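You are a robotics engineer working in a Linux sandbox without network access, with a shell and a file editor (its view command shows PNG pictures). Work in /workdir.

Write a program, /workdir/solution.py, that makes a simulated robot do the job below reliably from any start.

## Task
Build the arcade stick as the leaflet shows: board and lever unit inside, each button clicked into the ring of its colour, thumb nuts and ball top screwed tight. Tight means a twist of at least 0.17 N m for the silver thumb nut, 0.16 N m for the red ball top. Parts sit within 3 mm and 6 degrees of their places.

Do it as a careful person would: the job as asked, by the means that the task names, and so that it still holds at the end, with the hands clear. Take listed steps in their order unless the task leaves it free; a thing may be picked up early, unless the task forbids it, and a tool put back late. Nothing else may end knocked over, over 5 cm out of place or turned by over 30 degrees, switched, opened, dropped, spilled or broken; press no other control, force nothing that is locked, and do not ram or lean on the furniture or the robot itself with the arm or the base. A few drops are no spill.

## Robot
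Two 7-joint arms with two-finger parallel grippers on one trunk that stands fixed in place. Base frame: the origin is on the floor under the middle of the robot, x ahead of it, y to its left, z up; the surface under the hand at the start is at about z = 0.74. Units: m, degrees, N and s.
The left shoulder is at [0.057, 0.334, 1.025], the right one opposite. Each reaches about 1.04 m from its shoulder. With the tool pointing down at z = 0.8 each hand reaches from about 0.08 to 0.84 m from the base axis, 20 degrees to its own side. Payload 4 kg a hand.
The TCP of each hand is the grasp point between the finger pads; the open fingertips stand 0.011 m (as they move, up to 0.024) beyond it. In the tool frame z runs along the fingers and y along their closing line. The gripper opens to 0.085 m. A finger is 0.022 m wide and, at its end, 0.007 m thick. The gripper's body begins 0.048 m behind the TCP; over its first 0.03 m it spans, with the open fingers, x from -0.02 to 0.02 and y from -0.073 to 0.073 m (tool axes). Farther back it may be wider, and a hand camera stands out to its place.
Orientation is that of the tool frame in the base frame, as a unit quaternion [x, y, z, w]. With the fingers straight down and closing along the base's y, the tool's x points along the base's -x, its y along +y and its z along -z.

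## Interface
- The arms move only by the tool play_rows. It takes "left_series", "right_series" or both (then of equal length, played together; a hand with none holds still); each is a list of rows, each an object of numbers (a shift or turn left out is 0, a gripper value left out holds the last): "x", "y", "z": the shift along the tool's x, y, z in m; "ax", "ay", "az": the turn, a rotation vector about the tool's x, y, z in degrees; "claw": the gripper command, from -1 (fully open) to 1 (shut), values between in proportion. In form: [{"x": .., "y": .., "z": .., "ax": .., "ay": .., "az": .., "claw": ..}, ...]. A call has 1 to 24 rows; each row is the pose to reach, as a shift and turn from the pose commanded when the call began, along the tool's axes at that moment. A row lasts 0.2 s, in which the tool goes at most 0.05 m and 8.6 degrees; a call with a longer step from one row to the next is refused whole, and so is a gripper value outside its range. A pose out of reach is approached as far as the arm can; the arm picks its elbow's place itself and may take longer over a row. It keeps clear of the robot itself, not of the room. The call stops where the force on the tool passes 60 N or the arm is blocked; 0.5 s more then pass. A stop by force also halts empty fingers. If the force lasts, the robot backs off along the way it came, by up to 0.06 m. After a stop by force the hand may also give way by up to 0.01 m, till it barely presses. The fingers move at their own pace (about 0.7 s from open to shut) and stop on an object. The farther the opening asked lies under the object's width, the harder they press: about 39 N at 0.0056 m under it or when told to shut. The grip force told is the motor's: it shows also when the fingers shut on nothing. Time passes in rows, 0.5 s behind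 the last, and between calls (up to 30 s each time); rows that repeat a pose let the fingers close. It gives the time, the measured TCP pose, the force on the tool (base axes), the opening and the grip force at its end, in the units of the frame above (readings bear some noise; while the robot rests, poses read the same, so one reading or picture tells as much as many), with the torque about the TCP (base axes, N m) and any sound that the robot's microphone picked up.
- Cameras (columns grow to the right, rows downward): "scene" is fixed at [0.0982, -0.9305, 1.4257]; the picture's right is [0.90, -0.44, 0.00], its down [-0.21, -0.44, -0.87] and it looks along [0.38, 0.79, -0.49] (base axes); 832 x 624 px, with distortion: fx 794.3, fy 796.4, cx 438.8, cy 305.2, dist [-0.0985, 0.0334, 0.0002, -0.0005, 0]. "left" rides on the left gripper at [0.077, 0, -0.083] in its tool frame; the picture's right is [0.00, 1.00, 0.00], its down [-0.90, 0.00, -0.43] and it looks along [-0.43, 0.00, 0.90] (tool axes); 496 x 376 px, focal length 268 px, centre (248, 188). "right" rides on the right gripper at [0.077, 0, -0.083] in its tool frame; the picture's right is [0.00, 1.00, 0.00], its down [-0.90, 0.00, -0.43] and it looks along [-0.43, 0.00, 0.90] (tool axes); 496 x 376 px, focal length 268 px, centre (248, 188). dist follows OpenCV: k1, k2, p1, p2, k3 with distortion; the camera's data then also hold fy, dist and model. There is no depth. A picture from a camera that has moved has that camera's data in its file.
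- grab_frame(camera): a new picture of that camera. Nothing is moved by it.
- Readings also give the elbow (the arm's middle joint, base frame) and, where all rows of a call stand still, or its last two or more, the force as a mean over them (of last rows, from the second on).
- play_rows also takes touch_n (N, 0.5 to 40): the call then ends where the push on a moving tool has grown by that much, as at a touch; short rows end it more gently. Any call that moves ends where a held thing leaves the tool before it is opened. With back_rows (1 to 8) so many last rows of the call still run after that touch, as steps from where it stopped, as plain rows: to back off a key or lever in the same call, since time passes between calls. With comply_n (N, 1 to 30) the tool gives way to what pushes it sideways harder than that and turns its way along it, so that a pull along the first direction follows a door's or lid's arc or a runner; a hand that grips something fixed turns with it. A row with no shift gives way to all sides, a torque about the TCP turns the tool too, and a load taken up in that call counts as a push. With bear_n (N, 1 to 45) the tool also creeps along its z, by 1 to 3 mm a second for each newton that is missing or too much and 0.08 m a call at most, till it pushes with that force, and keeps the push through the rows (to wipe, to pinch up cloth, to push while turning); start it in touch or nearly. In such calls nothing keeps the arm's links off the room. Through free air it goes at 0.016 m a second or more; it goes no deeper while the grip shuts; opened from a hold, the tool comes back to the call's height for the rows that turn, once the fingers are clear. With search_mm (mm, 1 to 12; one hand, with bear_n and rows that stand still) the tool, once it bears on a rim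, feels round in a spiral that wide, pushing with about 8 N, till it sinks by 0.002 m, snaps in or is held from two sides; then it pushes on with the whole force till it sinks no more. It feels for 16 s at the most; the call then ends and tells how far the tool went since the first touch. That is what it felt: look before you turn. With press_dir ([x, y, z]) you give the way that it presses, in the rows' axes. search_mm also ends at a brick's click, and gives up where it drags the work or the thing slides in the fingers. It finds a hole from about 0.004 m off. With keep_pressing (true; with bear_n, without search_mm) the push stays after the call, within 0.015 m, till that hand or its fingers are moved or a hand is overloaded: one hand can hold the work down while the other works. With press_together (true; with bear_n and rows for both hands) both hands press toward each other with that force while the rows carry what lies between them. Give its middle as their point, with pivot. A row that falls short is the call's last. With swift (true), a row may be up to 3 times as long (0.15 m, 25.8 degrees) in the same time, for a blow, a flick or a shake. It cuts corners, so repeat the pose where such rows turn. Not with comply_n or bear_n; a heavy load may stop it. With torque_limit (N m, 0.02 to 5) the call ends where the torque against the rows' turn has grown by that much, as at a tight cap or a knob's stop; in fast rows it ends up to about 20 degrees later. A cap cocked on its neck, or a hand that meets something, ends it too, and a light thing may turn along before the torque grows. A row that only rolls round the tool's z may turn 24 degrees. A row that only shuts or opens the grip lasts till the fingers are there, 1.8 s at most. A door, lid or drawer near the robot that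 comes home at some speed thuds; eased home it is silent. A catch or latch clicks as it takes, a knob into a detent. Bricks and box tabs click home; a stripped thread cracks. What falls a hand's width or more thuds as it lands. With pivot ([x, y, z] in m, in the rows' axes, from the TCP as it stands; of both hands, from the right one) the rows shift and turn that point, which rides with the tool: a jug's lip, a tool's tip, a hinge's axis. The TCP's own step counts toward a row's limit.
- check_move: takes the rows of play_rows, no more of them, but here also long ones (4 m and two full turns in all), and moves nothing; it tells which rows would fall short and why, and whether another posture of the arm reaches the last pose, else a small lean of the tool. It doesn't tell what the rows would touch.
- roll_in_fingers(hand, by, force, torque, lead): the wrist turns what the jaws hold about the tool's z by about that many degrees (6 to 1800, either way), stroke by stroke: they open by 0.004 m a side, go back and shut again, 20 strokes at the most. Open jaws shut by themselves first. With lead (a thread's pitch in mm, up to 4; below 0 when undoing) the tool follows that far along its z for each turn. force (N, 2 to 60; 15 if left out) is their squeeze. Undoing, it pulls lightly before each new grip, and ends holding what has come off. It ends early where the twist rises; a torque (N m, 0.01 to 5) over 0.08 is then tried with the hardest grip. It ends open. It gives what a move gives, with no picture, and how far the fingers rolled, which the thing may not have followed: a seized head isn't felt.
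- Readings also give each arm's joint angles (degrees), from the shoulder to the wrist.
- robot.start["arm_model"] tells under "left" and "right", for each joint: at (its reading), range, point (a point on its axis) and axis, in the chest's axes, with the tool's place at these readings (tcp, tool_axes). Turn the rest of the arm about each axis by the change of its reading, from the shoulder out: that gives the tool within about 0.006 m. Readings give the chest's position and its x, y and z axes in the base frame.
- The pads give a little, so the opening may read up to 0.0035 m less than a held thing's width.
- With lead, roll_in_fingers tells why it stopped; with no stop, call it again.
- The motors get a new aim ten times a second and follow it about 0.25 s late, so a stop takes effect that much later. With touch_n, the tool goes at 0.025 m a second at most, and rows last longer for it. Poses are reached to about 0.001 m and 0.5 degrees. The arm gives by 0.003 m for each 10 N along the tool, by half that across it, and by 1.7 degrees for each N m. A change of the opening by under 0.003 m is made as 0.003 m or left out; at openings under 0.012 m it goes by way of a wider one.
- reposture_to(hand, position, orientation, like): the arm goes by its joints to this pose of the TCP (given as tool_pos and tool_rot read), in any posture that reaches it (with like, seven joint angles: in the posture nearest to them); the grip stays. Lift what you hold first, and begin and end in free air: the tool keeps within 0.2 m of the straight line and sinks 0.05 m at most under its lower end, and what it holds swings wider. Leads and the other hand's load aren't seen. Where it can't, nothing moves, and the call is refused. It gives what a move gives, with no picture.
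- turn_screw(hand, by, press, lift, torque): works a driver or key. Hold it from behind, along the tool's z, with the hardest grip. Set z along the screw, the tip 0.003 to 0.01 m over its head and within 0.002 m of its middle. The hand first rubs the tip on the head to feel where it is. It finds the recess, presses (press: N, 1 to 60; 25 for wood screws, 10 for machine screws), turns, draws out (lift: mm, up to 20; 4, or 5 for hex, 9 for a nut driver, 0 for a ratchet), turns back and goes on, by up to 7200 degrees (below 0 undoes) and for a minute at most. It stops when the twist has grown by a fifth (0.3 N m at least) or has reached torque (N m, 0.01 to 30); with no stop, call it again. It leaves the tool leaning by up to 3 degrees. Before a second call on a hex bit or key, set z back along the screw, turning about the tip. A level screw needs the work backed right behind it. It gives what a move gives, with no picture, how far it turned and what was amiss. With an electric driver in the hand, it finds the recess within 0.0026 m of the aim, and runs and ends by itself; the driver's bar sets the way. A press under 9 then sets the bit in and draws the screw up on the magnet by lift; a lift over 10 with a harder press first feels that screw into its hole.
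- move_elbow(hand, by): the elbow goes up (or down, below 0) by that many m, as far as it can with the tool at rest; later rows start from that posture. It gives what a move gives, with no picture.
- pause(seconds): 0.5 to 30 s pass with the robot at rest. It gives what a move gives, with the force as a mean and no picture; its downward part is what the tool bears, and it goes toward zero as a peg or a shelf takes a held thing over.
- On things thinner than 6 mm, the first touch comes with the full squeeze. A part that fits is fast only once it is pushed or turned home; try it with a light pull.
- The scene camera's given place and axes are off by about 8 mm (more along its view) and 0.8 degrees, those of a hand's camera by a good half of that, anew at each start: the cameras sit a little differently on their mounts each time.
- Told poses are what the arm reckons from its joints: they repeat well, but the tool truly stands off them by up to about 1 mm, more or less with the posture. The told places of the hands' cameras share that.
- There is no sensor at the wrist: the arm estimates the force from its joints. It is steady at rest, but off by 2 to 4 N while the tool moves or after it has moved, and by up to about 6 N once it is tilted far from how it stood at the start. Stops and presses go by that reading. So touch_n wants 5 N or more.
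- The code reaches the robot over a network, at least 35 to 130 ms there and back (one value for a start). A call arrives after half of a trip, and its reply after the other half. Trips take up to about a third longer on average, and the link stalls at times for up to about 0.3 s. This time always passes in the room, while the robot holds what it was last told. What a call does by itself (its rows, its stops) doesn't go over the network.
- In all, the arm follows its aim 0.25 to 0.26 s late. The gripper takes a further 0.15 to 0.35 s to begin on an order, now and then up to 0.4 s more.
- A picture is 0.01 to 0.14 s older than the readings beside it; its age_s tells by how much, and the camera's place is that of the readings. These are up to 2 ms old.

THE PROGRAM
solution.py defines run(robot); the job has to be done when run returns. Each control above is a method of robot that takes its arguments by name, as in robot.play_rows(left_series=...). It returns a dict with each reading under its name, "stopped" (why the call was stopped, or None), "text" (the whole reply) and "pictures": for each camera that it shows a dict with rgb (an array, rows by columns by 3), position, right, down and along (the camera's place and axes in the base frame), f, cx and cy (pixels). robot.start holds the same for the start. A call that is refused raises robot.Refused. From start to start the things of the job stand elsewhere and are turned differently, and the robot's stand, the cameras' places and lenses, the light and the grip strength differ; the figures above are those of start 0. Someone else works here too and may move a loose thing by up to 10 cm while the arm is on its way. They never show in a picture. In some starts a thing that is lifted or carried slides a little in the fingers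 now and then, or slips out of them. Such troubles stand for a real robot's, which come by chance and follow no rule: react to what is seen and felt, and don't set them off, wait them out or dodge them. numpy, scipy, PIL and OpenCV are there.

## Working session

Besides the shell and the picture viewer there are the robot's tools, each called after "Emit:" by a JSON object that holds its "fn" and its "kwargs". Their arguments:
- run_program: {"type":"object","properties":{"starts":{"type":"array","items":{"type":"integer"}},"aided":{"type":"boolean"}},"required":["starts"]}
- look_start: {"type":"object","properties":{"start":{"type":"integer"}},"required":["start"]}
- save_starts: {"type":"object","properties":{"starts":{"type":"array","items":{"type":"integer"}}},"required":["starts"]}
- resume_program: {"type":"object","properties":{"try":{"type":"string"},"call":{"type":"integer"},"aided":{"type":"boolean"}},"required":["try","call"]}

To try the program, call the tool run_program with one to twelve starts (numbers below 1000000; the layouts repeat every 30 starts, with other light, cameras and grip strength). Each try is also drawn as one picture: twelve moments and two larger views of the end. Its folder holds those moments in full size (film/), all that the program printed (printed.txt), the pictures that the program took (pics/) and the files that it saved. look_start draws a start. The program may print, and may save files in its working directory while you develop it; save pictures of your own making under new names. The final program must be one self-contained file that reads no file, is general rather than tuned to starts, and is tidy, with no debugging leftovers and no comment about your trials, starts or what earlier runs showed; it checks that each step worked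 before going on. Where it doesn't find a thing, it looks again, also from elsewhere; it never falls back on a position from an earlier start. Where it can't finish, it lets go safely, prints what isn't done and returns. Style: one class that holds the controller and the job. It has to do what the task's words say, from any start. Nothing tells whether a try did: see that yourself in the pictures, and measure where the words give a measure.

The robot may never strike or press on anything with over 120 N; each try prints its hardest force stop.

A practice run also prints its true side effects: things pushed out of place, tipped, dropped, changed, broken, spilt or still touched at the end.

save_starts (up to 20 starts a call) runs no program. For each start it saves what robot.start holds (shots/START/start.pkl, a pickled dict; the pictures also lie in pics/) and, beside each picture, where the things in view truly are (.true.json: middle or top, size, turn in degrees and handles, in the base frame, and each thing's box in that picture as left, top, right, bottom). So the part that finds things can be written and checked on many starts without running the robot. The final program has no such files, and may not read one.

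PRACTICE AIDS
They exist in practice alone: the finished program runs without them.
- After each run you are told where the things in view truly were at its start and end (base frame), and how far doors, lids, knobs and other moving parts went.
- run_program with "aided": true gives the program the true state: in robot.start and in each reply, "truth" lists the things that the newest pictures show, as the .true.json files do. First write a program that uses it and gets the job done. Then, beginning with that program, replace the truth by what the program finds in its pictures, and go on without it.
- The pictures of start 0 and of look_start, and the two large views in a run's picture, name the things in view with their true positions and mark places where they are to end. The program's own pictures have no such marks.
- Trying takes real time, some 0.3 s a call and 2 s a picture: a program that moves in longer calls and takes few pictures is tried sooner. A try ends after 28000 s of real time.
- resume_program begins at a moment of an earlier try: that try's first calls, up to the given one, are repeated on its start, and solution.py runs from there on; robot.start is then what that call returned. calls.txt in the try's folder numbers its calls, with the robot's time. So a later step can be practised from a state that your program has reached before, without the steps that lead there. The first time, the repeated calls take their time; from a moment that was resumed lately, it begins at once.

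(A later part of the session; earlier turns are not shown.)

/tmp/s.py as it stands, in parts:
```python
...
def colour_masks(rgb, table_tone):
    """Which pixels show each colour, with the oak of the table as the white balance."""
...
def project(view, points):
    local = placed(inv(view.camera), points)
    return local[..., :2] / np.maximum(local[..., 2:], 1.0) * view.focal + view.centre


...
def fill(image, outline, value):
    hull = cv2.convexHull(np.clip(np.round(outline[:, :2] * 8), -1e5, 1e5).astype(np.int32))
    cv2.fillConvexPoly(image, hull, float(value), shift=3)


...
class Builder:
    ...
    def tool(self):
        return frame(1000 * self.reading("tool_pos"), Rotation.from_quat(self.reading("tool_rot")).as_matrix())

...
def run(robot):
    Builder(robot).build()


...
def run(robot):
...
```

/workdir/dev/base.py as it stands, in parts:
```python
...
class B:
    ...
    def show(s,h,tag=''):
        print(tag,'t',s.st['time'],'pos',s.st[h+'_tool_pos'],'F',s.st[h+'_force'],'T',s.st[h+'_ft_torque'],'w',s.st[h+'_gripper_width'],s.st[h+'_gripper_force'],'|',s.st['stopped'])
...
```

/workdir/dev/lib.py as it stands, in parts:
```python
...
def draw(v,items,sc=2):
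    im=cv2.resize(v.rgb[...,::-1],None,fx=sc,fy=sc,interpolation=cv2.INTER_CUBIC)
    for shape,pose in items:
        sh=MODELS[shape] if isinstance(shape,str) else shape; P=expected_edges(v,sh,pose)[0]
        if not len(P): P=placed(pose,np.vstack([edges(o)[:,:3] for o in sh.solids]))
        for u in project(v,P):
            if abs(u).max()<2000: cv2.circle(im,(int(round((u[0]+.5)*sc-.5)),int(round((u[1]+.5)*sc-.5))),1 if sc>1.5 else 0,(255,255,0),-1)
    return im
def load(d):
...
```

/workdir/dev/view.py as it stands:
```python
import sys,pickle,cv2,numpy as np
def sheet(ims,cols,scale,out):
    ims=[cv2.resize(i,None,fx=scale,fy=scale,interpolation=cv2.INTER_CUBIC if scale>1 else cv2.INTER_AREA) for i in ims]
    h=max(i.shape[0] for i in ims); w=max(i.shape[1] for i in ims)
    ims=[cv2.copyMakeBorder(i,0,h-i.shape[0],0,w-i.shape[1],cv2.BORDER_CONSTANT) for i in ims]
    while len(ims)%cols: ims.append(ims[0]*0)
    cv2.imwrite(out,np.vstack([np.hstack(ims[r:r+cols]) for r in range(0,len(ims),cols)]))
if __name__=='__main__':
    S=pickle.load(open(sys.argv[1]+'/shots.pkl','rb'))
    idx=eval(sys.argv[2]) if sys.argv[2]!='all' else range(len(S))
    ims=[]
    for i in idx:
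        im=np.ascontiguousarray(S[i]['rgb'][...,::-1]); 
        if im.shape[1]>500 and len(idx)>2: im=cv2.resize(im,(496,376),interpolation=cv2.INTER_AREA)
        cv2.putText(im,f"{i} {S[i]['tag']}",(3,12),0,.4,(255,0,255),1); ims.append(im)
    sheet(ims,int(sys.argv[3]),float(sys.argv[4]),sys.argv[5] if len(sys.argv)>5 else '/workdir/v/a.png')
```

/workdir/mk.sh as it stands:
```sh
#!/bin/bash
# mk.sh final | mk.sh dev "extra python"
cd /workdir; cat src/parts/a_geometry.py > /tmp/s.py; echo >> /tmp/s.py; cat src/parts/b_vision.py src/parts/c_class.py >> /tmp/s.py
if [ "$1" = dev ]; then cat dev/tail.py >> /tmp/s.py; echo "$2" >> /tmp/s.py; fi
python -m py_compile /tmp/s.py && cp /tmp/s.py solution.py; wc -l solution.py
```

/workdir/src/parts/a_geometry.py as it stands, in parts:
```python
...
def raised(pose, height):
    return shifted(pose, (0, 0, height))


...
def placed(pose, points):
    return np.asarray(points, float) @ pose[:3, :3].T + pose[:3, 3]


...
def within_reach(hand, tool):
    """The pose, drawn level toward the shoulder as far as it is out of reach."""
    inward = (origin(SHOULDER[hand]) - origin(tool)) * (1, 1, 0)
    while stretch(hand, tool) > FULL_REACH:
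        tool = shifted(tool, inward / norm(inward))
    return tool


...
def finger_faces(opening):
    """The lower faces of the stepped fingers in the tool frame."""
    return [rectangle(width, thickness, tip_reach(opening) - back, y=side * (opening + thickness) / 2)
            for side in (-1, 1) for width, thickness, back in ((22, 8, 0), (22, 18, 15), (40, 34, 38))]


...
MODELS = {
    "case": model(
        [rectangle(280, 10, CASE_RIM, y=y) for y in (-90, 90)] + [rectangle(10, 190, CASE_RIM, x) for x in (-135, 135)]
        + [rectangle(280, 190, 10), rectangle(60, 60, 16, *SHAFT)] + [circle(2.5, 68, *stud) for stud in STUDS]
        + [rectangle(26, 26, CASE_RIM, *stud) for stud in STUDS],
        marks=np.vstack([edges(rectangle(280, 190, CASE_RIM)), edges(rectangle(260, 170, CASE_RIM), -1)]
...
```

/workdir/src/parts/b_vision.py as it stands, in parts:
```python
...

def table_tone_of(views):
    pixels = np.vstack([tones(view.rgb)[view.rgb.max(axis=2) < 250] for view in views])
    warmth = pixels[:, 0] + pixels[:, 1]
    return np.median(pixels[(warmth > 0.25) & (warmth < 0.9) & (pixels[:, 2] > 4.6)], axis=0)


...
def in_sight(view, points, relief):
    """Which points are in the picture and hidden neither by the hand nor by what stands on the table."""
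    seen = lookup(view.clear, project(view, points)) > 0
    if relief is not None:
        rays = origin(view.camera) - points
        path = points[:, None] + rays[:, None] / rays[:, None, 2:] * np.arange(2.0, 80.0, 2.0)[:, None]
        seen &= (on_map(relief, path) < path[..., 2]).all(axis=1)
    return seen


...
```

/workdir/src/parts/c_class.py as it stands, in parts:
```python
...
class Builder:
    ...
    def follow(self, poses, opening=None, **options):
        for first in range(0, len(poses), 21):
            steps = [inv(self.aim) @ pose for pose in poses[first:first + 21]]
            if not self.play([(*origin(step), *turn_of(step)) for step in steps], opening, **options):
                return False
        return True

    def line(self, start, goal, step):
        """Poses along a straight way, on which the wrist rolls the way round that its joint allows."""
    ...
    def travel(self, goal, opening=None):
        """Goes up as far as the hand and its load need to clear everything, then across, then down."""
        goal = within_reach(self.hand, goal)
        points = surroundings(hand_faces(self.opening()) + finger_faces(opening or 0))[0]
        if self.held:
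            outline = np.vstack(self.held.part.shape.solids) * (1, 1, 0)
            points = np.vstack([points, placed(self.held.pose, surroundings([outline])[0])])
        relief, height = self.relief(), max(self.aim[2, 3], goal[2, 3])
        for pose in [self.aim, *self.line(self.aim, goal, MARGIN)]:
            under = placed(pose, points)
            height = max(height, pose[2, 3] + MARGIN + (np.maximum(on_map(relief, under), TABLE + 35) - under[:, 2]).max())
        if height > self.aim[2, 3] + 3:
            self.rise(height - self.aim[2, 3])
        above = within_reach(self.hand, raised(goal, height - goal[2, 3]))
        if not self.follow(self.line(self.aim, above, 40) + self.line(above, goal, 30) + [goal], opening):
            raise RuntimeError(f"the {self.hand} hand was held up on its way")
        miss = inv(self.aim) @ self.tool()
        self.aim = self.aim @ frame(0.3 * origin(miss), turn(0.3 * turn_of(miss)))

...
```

```bash
cd /workdir; sed -n '18,200p' runs/020_start0/log.txt | awk '$1<=90' | cut -c1-210 | sed 's/place\///; s/fetch\///; s/  */ /g' | grep -v look_from; grep -A0 -B2 PRINT runs/020_start33/log.txt | head -8 | cut -c1-260;  grep -B6 PRINT runs/020_start34/log.txt | head -8 | cut -c1-260
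```

```text
25 56s l take_hold/travel 10 [542.1 485.4 863.8] y-122 l0 e [0.3 0. 0.2] F [ 1.8 1.1 -1. ] Tz 0.29 w59.0 g0 J-64
26 56s FIT take_hold/confirm d [-0.25 0.18 0. ] r [0. 0. 0.05] at [541.59 485.56 740. ] yaw 58.40 n 174 sup 0.94
27 58s l take_hold/travel 5 [541.3 485.3 798.2] y-122 l0 e [-0.3 -0.3 -0.4] F [0.1 0.1 0.8] Tz 0.03 w59.0 g0 J-67
28 58s FIT take_hold/confirm d [0.46 0.03 0. ] r [ 0. 0. -0.05] at [542.05 485.59 740. ] yaw 58.34 n 173 sup 0.89
29 59s l take_hold/move 1 [541.8 485.5 791.4] y-122 l0 e [-0.3 -0.1 -0.2] F [ 1.1 1.2 -1. ] Tz 0.17 w59.0 g0 J-67
30 61s l take_hold/move 6 [542. 485.7 763.6] y-122 l0 e [-0.1 0.1 0. ] F [ 1.5 0. -0.8] Tz 0.09 w59.0 g0 J-69
31 63s l take_hold/set_fingers 1 [542. 485.7 764. ] y-122 l0 e [-0.1 0.1 0.4] F [ 1.5 0.1 -0.7] Tz 0.09 w44.6 g39 J-69
32 63s FIT take_hold/hold_has_kept d [ 0.01 0.1 -0.22] r [ 0.05 -0.11 -0.06] at [-0.01 0.22 23.78] yaw 179.85 n 173 sup 0.71
33 64s l insert/travel/rise/move 3 [541.7 486.5 843.9] y-122 l0 e [-0.4 0.9 -0.2] F [ 0.9 0.9 -0.7] Tz -0.07 w44.6 g38 J-65
34 69s l insert/travel 21 [672.6 197. 827.4] y85 l0 e [0.4 0.5 0.6] F [-0.1 0.6 -1.4] Tz 0.15 w44.6 g38 J54
35 69s FIT insert/hold_has_kept d [ 0.06 0.27 -0.2 ] r [ 0.03 0.08 -0.05] at [ 0.05 0.5 23.58] yaw 179.80 n 174 sup 0.72
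35 69s FIT insert/confirm d [-0.3 -0.37 0.16] r [ 0. 0. -0.09] at [662.17 245.28 740.16] yaw -95.33 n 135 sup 0.96
36 70s l insert/ease_in/move 1 [672. 196.3 798.5] y84 l0 e [-0.2 0.1 -0.2] F [-0.5 0.6 0. ] Tz 0.2 w44.6 g38 J53
37 72s l insert/ease_in/move 3 [671.4 196. 787.7] y84 l0 e [-0.8 -0.2 0.5] F [ 0.5 -0.2 0.2] Tz 0.22 w44.6 g38 J53
38 77s l insert/ease_in 21 [672.1 196.2 784.1] y84 l0 e [-0.1 0. -0.1] F [ 1. -0.1 -1. ] Tz 0.19 w44.6 g37 J53
39 78s l insert/ease_in/move 2 [672.3 196. 779.8] y84 l0 e [ 0.1 -0.2 0.1] F [ 0.1 -0.5 -0.8] Tz 0.21 w44.6 g38 J53
40 78s FIT insert/hold_has_kept d [-0.1 -0.19 -0.18] r [0.23 0.26 0.14] at [-0.05 0.31 23.4 ] yaw 179.94 n 173 sup 0.64
41 79s l let_go/set_fingers 1 [672.4 196. 780. ] y84 l0 e [ 0.2 -0.2 0.3] F [ 0.1 -0.5 -0.5] Tz 0.23 w54.0 g0 J53
42 80s l let_go/rise/move 2 [672.2 195.7 819.6] y84 l0 e [ 0. -0.5 -0.1] F [0.1 0.4 0.4] Tz -0.05 w53.6 g0 J54
43 81s l check_seat/travel/rise/move 2 [671.7 196.2 860.4] y84 l0 e [-0.5 0. 0.7] F [ 0.9 -0.7 -1. ] Tz -0.07 w54.0 g0 J55
44 83s l check_seat/travel 3 [671.9 196.3 860.2] y84 l0 e [-0.3 0.1 0.5] F [ 1.1 0. -1.4] Tz -0.06 w85.3 g0 J55
45 83s FIT check_seat d [ 0.47 0.59 -0.49] r [-0.22 -0.03 -0. ] at [672.12 196.77 754.67] yaw -95.47 n 173 sup 0.87
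45 83s STEP 1 lever case (-78, -8, 10.3) real 92
46 84s l take_hold/travel/rise/move 1 [672.6 196.6 887.8] y84 l0 e [ 0.5 0.4 -0.2] F [ 0. 1.8 -0.1] Tz 0.17 w85.3 g0 J57
47 88s l take_hold/travel 17 [550.6 668.1 888.3] y-154 l0 e [-0.5 0.9 0.3] F [0.9 1. 0.1] Tz -0.06 w68.4 g0 J-15
48 88s FIT take_hold/confirm d [-0.08 -0.39 0. ] r [0. 0. 0.12] at [551.02 666.81 740. ] yaw 116.74 n 140 sup 0.99
49 90s l take_hold/travel 5 [550.5 666.3 822.8] y-153 l0 e [-0.5 -0.5 -0.2] F [0.1 1.2 1.1] Tz 0.16 w68.4 g0 J-18
50 90s FIT take_hold/confirm d [ 0.07 -0.13 0. ] r [ 0. 0. -0.08] at [551.09 666.68 740. ] yaw 116.65 n 140 sup 0.86
51 91s l take_hold/move 1 [550.9 666.3 815.7] y-153 l0 e [-0.2 -0.4 -0.3] F [0.2 1.9 0.2] Tz 0.06 w68.4 g0 J-18
52 93s l take_hold/move 6 [551.2 667. 787.8] y-153 l0 e [ 0.1 0.3 -0.2] F [ 1.1 -0.3 1.5] Tz 0.23 w68.4 g0 J-19
53 95s l take_hold/set_fingers 1 [551. 667.1 787.6] y-153 l0 e [-0.1 0.4 -0.4] F [ 1.7 -0.9 1.5] Tz 0.16 w54.0 g38 J-19
54 95s FIT take_hold/hold_has_kept d [-0.39 -0.25 0.05] r [ 0.27 -0.07 0.16] at [-0.5 0.17 47.65] yaw 90.32 n 113 sup 0.96
55 97s l insert/travel/rise/move 3 [551.1 666.9 868.1] y-153 l0 e [0. 0.2 0.3] F [-0.2 0.7 -2.4] Tz -0.03 w54.0 g38 J-16
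56 100s l insert/travel 12 [662.1 324. 843.1] y175 l0 e [ 0.2 -0. -0.7] F [ 2.2 0.2 -2.5] Tz 0.17 w54.0 g38 J-21
57 100s FIT insert/hold_has_kept d [ 0.14 -0.13 0.1 ] r [-0.15 -0.15 -0.24] at [-0.36 0.04 47.75] yaw 90.09 n 115 sup 0.94
57 100s FIT insert/confirm d [0.24 0.42 0.07] r [0. 0. 0.07] at [662.41 245.7 740.23] yaw -95.26 n 138 sup 0.44
57 100s PRINT Trying again: the case is not where it was.
58 101s l set_down/travel/rise/move 1 [662.4 324. 867. ] y175 l0 e [ 0.4 -0. -0.8] F [-0.6 0.9 -3.3] Tz 0.14 w54.0 g38 J-21
59 104s l set_down/travel 13 [551.6 666.7 812.7] y-153 l0 e [ 0.4 -0.2 -0. ] F [-0.9 0.2 -2.8] Tz 0.06 w54.0 g39 J-19
60 107s l set_down/move 7 [551.6 667.1 788.6] y-153 l0 e [0.4 0.2 0.2] F [ 0.2 0.8 -2.4] Tz 0.13 w54.0 g39 J-19
61 108s l set_down/let_go/set_fingers 1 [551.8 667.1 789. ] y-153 l0 e [0.6 0.2 0.6] F [ 0.3 0.2 -1.1] Tz 0.05 w63.7 g0 J-19
62 109s l set_down/let_go/rise/move 2 [551.9 667.2 828.7] y-153 l0 e [0.7 0.3 0.3] F [ 0.5 1.4 -0.6] Tz 0.05 w63.7 g0 J-17
70 128s l take_hold/travel 13 [551.3 666.7 887.9] y-153 l0 e [ 0.2 0. -0.1] F [ 0.6 0.4 -0.7] Tz 0.14 w68.4 g0 J-15
71 128s FIT take_hold/confirm d [-6.67 -0.72 0. ] r [ 0. 0. -0.33] at [544.42 665.96 740. ] yaw 116.32 n 140 sup 0.06
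71 128s PRINT Trying again: the lever is not where it was.
79 146s l take_hold/travel 17 [544.4 761.7 888.1] y-154 l0 e [-0.1 0.2 0.1] F [ 1. 1.2 -0.1] Tz 0.06 w68.4 g0 J-2
80 146s FIT take_hold/confirm d [-0.1 -0.17 0. ] r [0. 0. 0.08] at [544.43 761.35 740. ] yaw 115.81 n 140 sup 0.98
81 148s l take_hold/travel 5 [544.5 761.2 823.1] y-154 l0 e [ 0.1 -0.1 0.1] F [0.9 0.3 0.7] Tz 0.26 w68.4 g0 J-4
82 148s FIT take_hold/confirm d [ 0.01 -0.11 0. ] r [ 0. 0. -0.12] at [544.44 761.24 740. ] yaw 115.69 n 140 sup 0.88
83 149s l take_hold/move 1 [544.1 761.5 815.5] y-155 l0 e [-0.3 0.3 -0.5] F [ 2.2 1.4 -0.1] Tz 0.24 w68.4 g0 J-3
84 151s l take_hold/move 6 [544.8 761.5 787.5] y-154 l0 e [ 0.4 0.3 -0.5] F [ 0.3 0.6 -1. ] Tz 0.21 w68.4 g0 J-4
85 153s l take_hold/set_fingers 1 [544.6 761.6 788.8] y-154 l0 e [0.2 0.4 0.8] F [2.9 0.5 0.7] Tz 0.12 w54.0 g39 J-4
86 153s FIT take_hold/hold_has_kept d [-0.57 -0.42 0.21] r [ 0.59 -0.13 0.33] at [-1.2 -0.03 49.01] yaw 90.18 n 115 sup 0.90
87 154s l insert/travel/rise/move 3 [544.2 761.2 870. ] y-154 l0 e [-0.2 -0. 0.8] F [ 1.4 -0.8 0.4] Tz 0.19 w46.8 g2 J-2
87 154s PRINT Trying again: the lever slipped out of the fingers.
26 58s l uncover/take_hold/travel 21 [686.7 483.1 877.3] y125 l0 e [-0.1  0.3  0. ] F [ 1.4 -2.6 -0.3] Tz -0.05 w32.5 g0 J57
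27 64s l uncover/take_hold/travel 21 [684.4 486.4 877.6] y-12 l0 e [0.1 0.  0.3] F [-0.7  0.   0.8] Tz -0.09 w32.5 g0 J175
27 64s PRINT Trying again: the left hand was held up on its way.
--
32 84s l look_around/look_from/travel 21 [684.6 485.9 939.9] y4 l0 e [ 0.2 -0.5 -0.1] F [ 1.1 -1.3  1.5] Tz 0.01 w85.3 g0 J164
33 86s l look_around/look_from/travel 21 [683.2 486.3 939.5] y-9 l0 e [-1.2 -0.1 -0.5] F [ 0.9 -1.1  1.2] Tz -0.07 w85.3 g0 J175
33 86s PRINT Trying again: the left hand was held up on its way.
--
82 128s l place/fetch/take_hold/move 6 [627.4 474.3 777.2] y81 l0 e [ 0.4 -0.2 -0.1] F [-0.6  0.1 -1.4] Tz -0.04 w32.5 g0 J113
83 130s l place/fetch/take_hold/set_fingers 1 [627.4 474.3 777.5] y81 l0 e [ 0.4 -0.2  0.2] F [-0.6  0.3 -1.4] Tz -0.04 w8.7 g49 J113
84 130s   FIT place/fetch/take_hold/hold_has_kept d [ 0.35 -0.24 -0.09] r [ 0.03 -0.04 -0.08] at [  8.27 -13.37  15.37] yaw -179.95 n 504 sup 0.81
85 131s l place/insert/travel/rise/move 3 [626.9 474.3 863.9] y81 l0 e [-0.1 -0.2  0.3] F [-0.9  0.  -2.1] Tz 0.05 w8.7 g49 J114
86 136s l place/insert/travel 21 [604.8 152.9 864.1] y-113 l0 e [-0.3  0.9  0.5] F [-0.9  1.  -2.6] Tz 0.2 w8.7 g49 J-62
87 141s l place/insert/travel 21 [601.2 105.2 862.9] y15 l0 e [-0.8 -0.8 -0.7] F [-0.2  1.2 -2.6] Tz 0.13 w8.7 g49 J-175
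87 141s PRINT Trying again: the left hand was held up on its way.
88 146s l set_down/travel 21 [615.6 320.7 865. ] y-156 l0 e [-0.8 -0.   2.1] F [-0.9 -1.1 -3. ] Tz -0.04 w8.7 g49 J17
```

```bash
cd /workdir && cat >> dev/lib.py <<'E'
def get(run,n):
    d=pickle.load(open(glob.glob(f'/workdir/runs/{run}/v/{n:04d}.pkl')[0],'rb')); rgb=cv2.imdecode(d['png'],1); st=d['state']
    v=SimpleNamespace(**d['view'],rgb=rgb,image=cv2.GaussianBlur(rgb.astype(np.float32),(0,0),.7),masks=colour_masks(rgb,st['table_tone'][st['hand']]),stack=d['stack'],n=n,truth=d['truth'],run=run)
    v.clear=np.zeros(rgb.shape[:2],np.uint8); v.clear[1:333,1:-1]=1
    for f in finger_faces(v.opening): fill(v.clear,project(v,placed(v.tool,np.vstack([f,f-(0,0,30)]))),0)
    v.clear=cv2.erode(v.clear,np.ones((7,7),np.uint8))
    v.things=[SimpleNamespace(**t,shape=MODELS[t['kind']]) for t in st['things']]; v.held=st['held'] and SimpleNamespace(**{**st['held'],'part':v.things[st['held']['part']]})
    return v
def calls(run): return [int(f[-8:-4]) for f in sorted(glob.glob(f'/workdir/runs/{run}/v/*.pkl'))]
def overlay(v,sc=1,bare=False):
    it=[(t.shape,v.tool@v.held.pose if v.held and t is v.held.part else t.pose) for t in v.things if t.kind not in('leaflet','rest','spool')]
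    im=draw(v,[] if bare else it,sc); cv2.putText(im,f'{v.run[-5:]} {v.n} {v.stack[-30:]}',(3,12),0,.4,(255,0,255),1); return im
E
cat > dev/show.py <<'E'
# show.py scale cols run:n,n,n ...   (suffix b = no overlay)
exec(open('/workdir/dev/lib.py').read())
sc=float(sys.argv[1]); ims=[]
for a in sys.argv[3:]:
    r,ns=a.split(':'); r=r if 'start' in r else r.replace('_','_start')
    ims+=[overlay(get(r,int(n.rstrip('b'))),sc,n.endswith('b')) for n in ns.split(',')]
VW.sheet(ims,int(sys.argv[2]),1,'/workdir/v/a.png')
E
python dev/show.py 1 3 020_0:35,57,40,86 020_34:84,$(grep -m2 'insert/confirm' runs/020_start34/log.txt | tail -1 | cut -d' ' -f1); grep -h 'insert/confirm\|check_seat d' runs/020_start34/log.txt | cut -c1-170; grep -h END runs/020_*/log.txt
```

```text
35 64s   FIT place/insert/confirm d [ 0.33 -0.    0.11] r [ 0.    0.   -0.05] at [588.76 114.35 740.11] yaw 90.49 n 184 sup 0.84
43 74s   FIT place/insert/confirm d [-0.18  0.02  0.01] r [ 0.    0.   -0.01] at [588.58 114.37 740.12] yaw 90.48 n 180 sup 0.84
54 92s   FIT place/check_seat d [ 0.05 -0.52  0.46] r [ 0.17  0.13 -0.05] at [574.23 161.73 755.58] yaw 90.55 n 173 sup 0.84
66 107s   FIT place/insert/confirm d [ 0.04 -0.26  0.05] r [0.   0.   0.04] at [588.61 114.11 740.16] yaw 90.52 n 204 sup 0.51
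76 120s   FIT place/check_seat d [ 0.8  -0.13  0.36] r [-0.01 -0.48  0.  ] at [598.12  36.05 750.82] yaw -89.50 n 140 sup 1.00
182 320s END real 331
76 226s END real 193
137 294s END real 287
```

View /workdir/v/a.png

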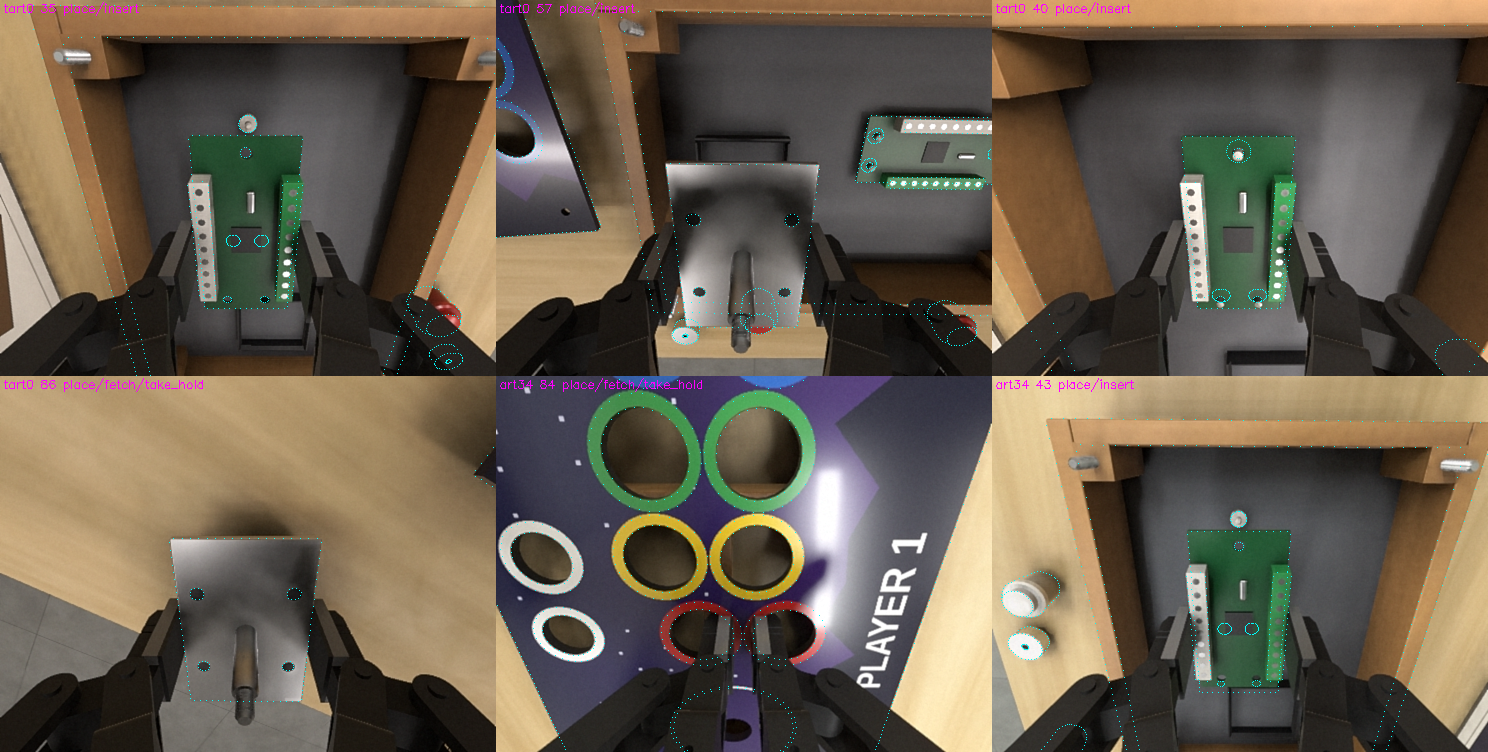

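```bash
cd /workdir && awk '$1>=35 && $1<=49' runs/020_start34/log.txt | cut -c1-250 | sed 's/place\///; s/  */ /g' | grep -v FIT; python - <<'E'
c=open('src/parts/c_class.py').read()
c=c.replace('''        above = within_reach(self.hand, raised(goal, height - goal[2, 3]))
        if not self.follow(self.line(self.aim, above, 40) + self.line(above, goal, 30) + [goal], opening):''','''        drop = height - goal[2, 3]
        above, *down = [within_reach(self.hand, raised(goal, up)) for up in np.linspace(drop, 0, int(drop / 30) + 2)]
        if not self.follow(self.line(self.aim, above, 40) + down + [goal], opening):''')
open('src/parts/c_class.py','w').write(c)
v=open('src/parts/b_vision.py').read()
v=v.replace('np.arange(2.0, 80.0, 2.0)','np.arange(1.0, 80.0, 2.0)')
open('src/parts/b_vision.py','w').write(v)
E
./mk.sh dev "STEPS=[0,1,2,3,7,9,17,18,19]"
```

```text
36 65s l insert/ease_in/move 1 [574.6 162.2 799. ] y-89 l0 e [0.2 0.1 0.2] F [-0.6 0. 0.6] Tz 0.05 w45.0 g48 J-78
37 66s l insert/ease_in/move 3 [574.2 161.7 787.5] y-89 l0 e [-0.2 -0.4 0.2] F [-0.4 -0.8 -0.2] Tz 0.09 w45.0 g48 J-78
38 71s l insert/ease_in 21 [574.6 161.9 785.3] y-89 l0 e [ 0.2 -0.2 1. ] F [0.3 1.5 1.4] Tz 0.11 w45.0 g48 J-77
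39 72s l insert/ease_in/move 2 [574.1 161.9 779.4] y-89 l0 e [-0.3 -0.2 -0.4] F [0.8 0.5 0. ] Tz 0.08 w45.0 g48 J-77
41 73s l insert/travel/rise/move 2 [574.5 162. 826.3] y-89 l0 e [ 0.1 -0.1 0.4] F [-0.1 0.4 -1. ] Tz -0.01 w45.0 g48 J-79
42 74s l insert/travel 3 [574.5 162. 826.7] y-89 l3 e [ 0.4 -0.1 0.8] F [-0.3 0.3 -0.4] Tz 0.01 w45.0 g48 J-81
44 75s l insert/ease_in/move 1 [574.7 162.4 799.7] y-90 l0 e [0.6 0.3 0.7] F [0.4 0.9 0.5] Tz -0.05 w45.0 g48 J-77
45 76s l insert/ease_in/move 3 [573.8 162.1 787.3] y-90 l0 e [-0.3 -0. -0.2] F [0.2 1.4 0.6] Tz 0.23 w45.0 g48 J-77
46 81s l insert/ease_in 21 [575.5 163.8 786. ] y-90 l1 e [ 0.4 -0.4 -0. ] F [-0.6 -0.3 -0.3] Tz -0.08 w45.0 g48 J-77
47 86s l insert/ease_in 20 [573.9 162.1 784.5] y-90 l1 e [-0.2 -0. -0. ] F [ 0.3 1. -0.5] Tz 0.0 w45.0 g48 J-77
48 86s l insert/ease_in/move 2 [574.2 162. 779.6] y-90 l1 e [ 0.1 -0.1 -0.4] F [ 0.4 0.4 -0.2] Tz 0.3 w45.0 g48 J-77
1160 solution.py
```

Emit:
{"fn": "run_program", "kwargs": {"starts": [0,33,34,44]}}

```text
start 0: the program ran to its end; ended at 806 s after 465 calls; force stops 0; side effects: none; picture: runs/021_start0/film.png
truly, at the start (base frame, m): arcade stick case middle [0.662, 0.246, 0.774], turned -95.0 degrees; encoder board middle [0.542, 0.486, 0.745], turned 58.0 degrees; lever unit middle [0.551, 0.667, 0.78], turned -63.0 degrees; top panel middle [0.732, 0.568, 0.764], turned -90.0 degrees; shaft cover middle [0.524, 0.012, 0.754], turned -73.0 degrees; dust washer middle [0.688, -0.016, 0.754], turned -90.0 degrees; silver thumb nut middle [0.501, 0.394, 0.746], turned 180.0 degrees; silver thumb nut middle [0.498, 0.074, 0.746], turned 87.0 degrees; silver thumb nut middle [0.479, 0.028, 0.746], turned -56.0 degrees; silver thumb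 nut middle [0.679, 0.07, 0.746], turned 117.0 degrees; red arcade button middle [0.532, 0.321, 0.755], turned 169.0 degrees; yellow arcade button middle [0.426, -0.041, 0.755], turned 93.0 degrees; green arcade button middle [0.636, -0.278, 0.755], turned -26.0 degrees; blue arcade button middle [0.538, -0.034, 0.755], turned 177.0 degrees; red arcade button middle [0.501, 0.143, 0.755], turned 158.0 degrees; yellow arcade button middle [0.491, -0.264, 0.755], turned 13.0 degrees
truly, at the end (base frame, m): arcade stick case middle [0.653, 0.248, 0.774], turned -95.0 degrees; encoder board middle [0.664, 0.199, 0.76], turned -95.0 degrees; lever unit middle [0.652, 0.327, 0.79], turned -95.0 degrees; top panel middle [0.653, 0.249, 0.794], turned -95.0 degrees; shaft cover middle [0.652, 0.327, 0.806], turned -41.0 degrees; dust washer middle [0.691, -0.016, 0.754], turned -122.0 degrees; silver thumb nut middle [0.501, 0.394, 0.746], turned 180.0 degrees; silver thumb nut middle [0.498, 0.074, 0.746], turned 87.0 degrees; silver thumb nut middle [0.479, 0.028, 0.746], turned -56.0 degrees; silver thumb nut middle [0.742, 0.364, 0.803], turned 86.0 degrees; red arcade button middle [0.659, 0.256, 0.792], turned 164.0 degrees; yellow arcade button middle [0.426, -0.041, 0.755], turned 93.0 degrees; green arcade button middle [0.636, -0.278, 0.755], turned -26.0 degrees; blue arcade button middle [0.538, -0.034, 0.755], turned 177.0 degrees; red arcade button middle [0.501, 0.143, 0.755], turned 158.0 degrees; yellow arcade button middle [0.491, -0.264, 0.755], turned 13.0 degrees
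[276 473s] Trying again: the cover does not go into its place.
[324 551s] Trying again: the washer sits askew in the fingers.
[351 599s] Trying again: the washer sits askew in the fingers.
[371 634s] Trying again: the washer sits askew in the fingers.
[399 681s] Trying again: the washer sits askew in the fingers.
[427 733s] Trying again: the washer sits askew in the fingers.
[447 770s] Trying again: the fingers missed the washer.
[462 798s] Trying again: the fingers missed the washer.
[462 798s] Stopped: the trouble does not pass. Not done: washer, ball.

start 33: the program ran to its end; ended at 293 s after 168 calls; force stops 0; side effects: none; picture: runs/021_start33/film.png
truly, at the start (base frame, m): arcade stick case middle [0.68, 0.147, 0.774], turned -99.0 degrees; encoder board middle [0.645, 0.35, 0.745], turned 5.0 degrees; lever unit middle [0.615, 0.727, 0.78], turned 26.0 degrees; top panel middle [0.694, 0.474, 0.764], turned -111.0 degrees; shaft cover middle [0.435, -0.091, 0.754], turned 98.0 degrees; dust washer middle [0.714, -0.065, 0.754], turned -106.0 degrees; silver thumb nut middle [0.653, -0.077, 0.746], turned -34.0 degrees; silver thumb nut middle [0.549, 0.259, 0.746], turned -17.0 degrees; silver thumb nut middle [0.426, -0.014, 0.746], turned -105.0 degrees; silver thumb nut middle [0.535, 0.084, 0.746], turned -113.0 degrees; red arcade button middle [0.475, -0.155, 0.755], turned -81.0 degrees; yellow arcade button middle [0.795, -0.182, 0.755], turned -117.0 degrees; green arcade button middle [0.486, 0.16, 0.755], turned -168.0 degrees; blue arcade button middle [0.518, -0.27, 0.755], turned -76.0 degrees; red arcade button middle [0.446, 0.092, 0.755], turned 155.0 degrees; yellow arcade button middle [0.49, -0.054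, 0.755], turned 49.0 degrees
truly, at the end (base frame, m): arcade stick case middle [0.68, 0.147, 0.774], turned -99.0 degrees; encoder board middle [0.645, 0.35, 0.745], turned 5.0 degrees; lever unit middle [0.615, 0.727, 0.78], turned 26.0 degrees; top panel middle [0.695, 0.476, 0.764], turned -111.0 degrees; shaft cover middle [0.435, -0.091, 0.754], turned 98.0 degrees; dust washer middle [0.714, -0.065, 0.754], turned -106.0 degrees; silver thumb nut middle [0.653, -0.077, 0.746], turned -34.0 degrees; silver thumb nut middle [0.549, 0.259, 0.746], turned -17.0 degrees; silver thumb nut middle [0.426, -0.014, 0.746], turned -105.0 degrees; silver thumb nut middle [0.535, 0.084, 0.746], turned -113.0 degrees; red arcade button middle [0.475, -0.155, 0.755], turned -81.0 degrees; yellow arcade button middle [0.795, -0.182, 0.755], turned -117.0 degrees; green arcade button middle [0.486, 0.16, 0.755], turned -168.0 degrees; blue arcade button middle [0.518, -0.27, 0.755], turned -76.0 degrees; red arcade button middle [0.446, 0.092, 0.755], turned 155.0 degrees; yellow arcade button middle [0.49, -0.054, 0.755], turned 49.0 degrees
[34 68s] Trying again: there is no room to place the panel.
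[55 104s] Trying again: there is no room to place the panel.
[76 139s] Trying again: there is no room to place the panel.
[97 174s] Trying again: there is no room to place the panel.
[118 210s] Trying again: there is no room to place the panel.
[139 245s] Trying again: there is no room to place the panel.
[160 280s] Trying again: there is no room to place the panel.
[160 280s] Stopped: the trouble does not pass. Not done: board, lever, panel, nut, white button, red button, cover, washer, ball.

start 34: the program ran to its end; ended at 767 s after 470 calls; force stops 0; side effects: none; picture: runs/021_start34/film.png
truly, at the start (base frame, m): arcade stick case middle [0.588, 0.114, 0.774], turned 90.0 degrees; encoder board middle [0.451, 0.378, 0.745], turned 64.0 degrees; lever unit middle [0.482, 0.512, 0.78], turned -168.0 degrees; top panel middle [0.639, 0.464, 0.764], turned -100.0 degrees; shaft cover middle [0.51, -0.075, 0.754], turned -151.0 degrees; dust washer middle [0.648, -0.14, 0.754], turned -70.0 degrees; silver thumb nut middle [0.606, 0.355, 0.746], turned 121.0 degrees; silver thumb nut middle [0.411, 0.1, 0.746], turned 82.0 degrees; silver thumb nut middle [0.75, 0.246, 0.746], turned 146.0 degrees; silver thumb nut middle [0.441, -0.084, 0.746], turned -170.0 degrees; red arcade button middle [0.431, -0.159, 0.755], turned -80.0 degrees; yellow arcade button middle [0.414, -0.016, 0.755], turned -107.0 degrees; green arcade button middle [0.482, -0.263, 0.755], turned -18.0 degrees; blue arcade button middle [0.406, -0.239, 0.755], turned 62.0 degrees; red arcade button middle [0.792, -0.264, 0.755], turned -74.0 degrees; yellow arcade button middle [0.574, -0.088, 0.755], turned -138.0 degrees
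truly, at the end (base frame, m): arcade stick case middle [0.587, 0.115, 0.774], turned 91.0 degrees; encoder board middle [0.572, 0.162, 0.76], turned 90.0 degrees; lever unit middle [0.595, 0.037, 0.79], turned 91.0 degrees; top panel middle [0.586, 0.116, 0.794], turned 91.0 degrees; shaft cover middle [0.595, 0.038, 0.806], turned -173.0 degrees; dust washer middle [0.62, -0.131, 0.743], turned -43.0 degrees; silver thumb nut middle [0.606, 0.355, 0.746], turned 121.0 degrees; silver thumb nut middle [0.51, -0.009, 0.803], turned 32.0 degrees; silver thumb nut middle [0.75, 0.246, 0.746], turned 146.0 degrees; silver thumb nut middle [0.441, -0.084, 0.746], turned -170.0 degrees; red arcade button middle [0.431, -0.159, 0.755], turned -80.0 degrees; yellow arcade button middle [0.414, -0.016, 0.755], turned -107.0 degrees; green arcade button middle [0.482, -0.263, 0.755], turned -18.0 degrees; blue arcade button middle [0.406, -0.239, 0.755], turned 62.0 degrees; red arcade button middle [0.58, 0.108, 0.792], turned -47.0 degrees; yellow arcade button middle [0.574, -0.088, 0.755], turned -138.0 degrees
[269 417s] Trying again: the cover slid in the fingers.
[304 474s] Trying again: the cover does not go into its place.
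[341 537s] Trying again: the cover does not go into its place.
[388 609s] Trying again: the washer sits askew in the fingers.
[416 655s] Trying again: the washer sits askew in the fingers.
[430 680s] Trying again: the washer is not where it was.
[439 700s] Trying again: the washer is not where it was.
[448 720s] Trying again: the washer is not where it was.
[457 739s] Trying again: the washer is not where it was.
[466 758s] Trying again: the washer is not where it was.
[466 758s] Stopped: the trouble does not pass. Not done: washer, ball.

start 44: the program ran to its end; ended at 268 s after 168 calls; force stops 0; side effects: none; picture: runs/021_start44/film.png
truly, at the start (base frame, m): arcade stick case middle [0.629, 0.122, 0.774], turned -93.0 degrees; encoder board middle [0.611, 0.322, 0.745], turned -162.0 degrees; lever unit middle [0.488, 0.565, 0.78], turned -9.0 degrees; top panel middle [0.663, 0.465, 0.764], turned -88.0 degrees; shaft cover middle [0.522, -0.342, 0.754], turned -6.0 degrees; dust washer middle [0.726, -0.08, 0.754], turned -100.0 degrees; silver thumb nut middle [0.461, 0.319, 0.746], turned -61.0 degrees; silver thumb nut middle [0.439, -0.02, 0.746], turned 14.0 degrees; silver thumb nut middle [0.496, 0.384, 0.746], turned -160.0 degrees; silver thumb nut middle [0.48, 0.16, 0.746], turned 165.0 degrees; red arcade button middle [0.428, -0.134, 0.755], turned -100.0 degrees; yellow arcade button middle [0.519, -0.156, 0.755], turned -78.0 degrees; green arcade button middle [0.495, -0.296, 0.755], turned 18.0 degrees; blue arcade button middle [0.614, -0.342, 0.755], turned 45.0 degrees; red arcade button middle [0.454, 0.046, 0.755], turned -25.0 degrees; yellow arcade button middle [0.629, -0.205, 0.755], turned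 36.0 degrees
truly, at the end (base frame, m): arcade stick case middle [0.629, 0.122, 0.774], turned -93.0 degrees; encoder board middle [0.611, 0.322, 0.745], turned -162.0 degrees; lever unit middle [0.488, 0.565, 0.78], turned -9.0 degrees; top panel middle [0.664, 0.465, 0.764], turned -88.0 degrees; shaft cover middle [0.522, -0.342, 0.754], turned -6.0 degrees; silver thumb nut middle [0.461, 0.319, 0.746], turned -61.0 degrees; silver thumb nut middle [0.439, -0.02, 0.746], turned 14.0 degrees; silver thumb nut middle [0.496, 0.384, 0.746], turned -160.0 degrees; silver thumb nut middle [0.48, 0.16, 0.746], turned 165.0 degrees; red arcade button middle [0.428, -0.134, 0.755], turned -100.0 degrees; yellow arcade button middle [0.519, -0.156, 0.755], turned -78.0 degrees; green arcade button middle [0.495, -0.296, 0.755], turned 18.0 degrees; blue arcade button middle [0.614, -0.342, 0.755], turned 45.0 degrees; red arcade button middle [0.454, 0.046, 0.755], turned -25.0 degrees; yellow arcade button middle [0.629, -0.205, 0.755], turned 36.0 degrees; green arcade button middle [0.792, -0.166, 0.755], turned 66.0 degrees
[34 66s] Trying again: there is no room to place the panel.
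[55 98s] Trying again: there is no room to place the panel.
[76 129s] Trying again: there is no room to place the panel.
[97 161s] Trying again: there is no room to place the panel.
[118 193s] Trying again: there is no room to place the panel.
[139 224s] Trying again: there is no room to place the panel.
[160 256s] Trying again: there is no room to place the panel.
[160 256s] Stopped: the trouble does not pass. Not done: board, lever, panel, nut, white button, red button, cover, washer, ball.
```

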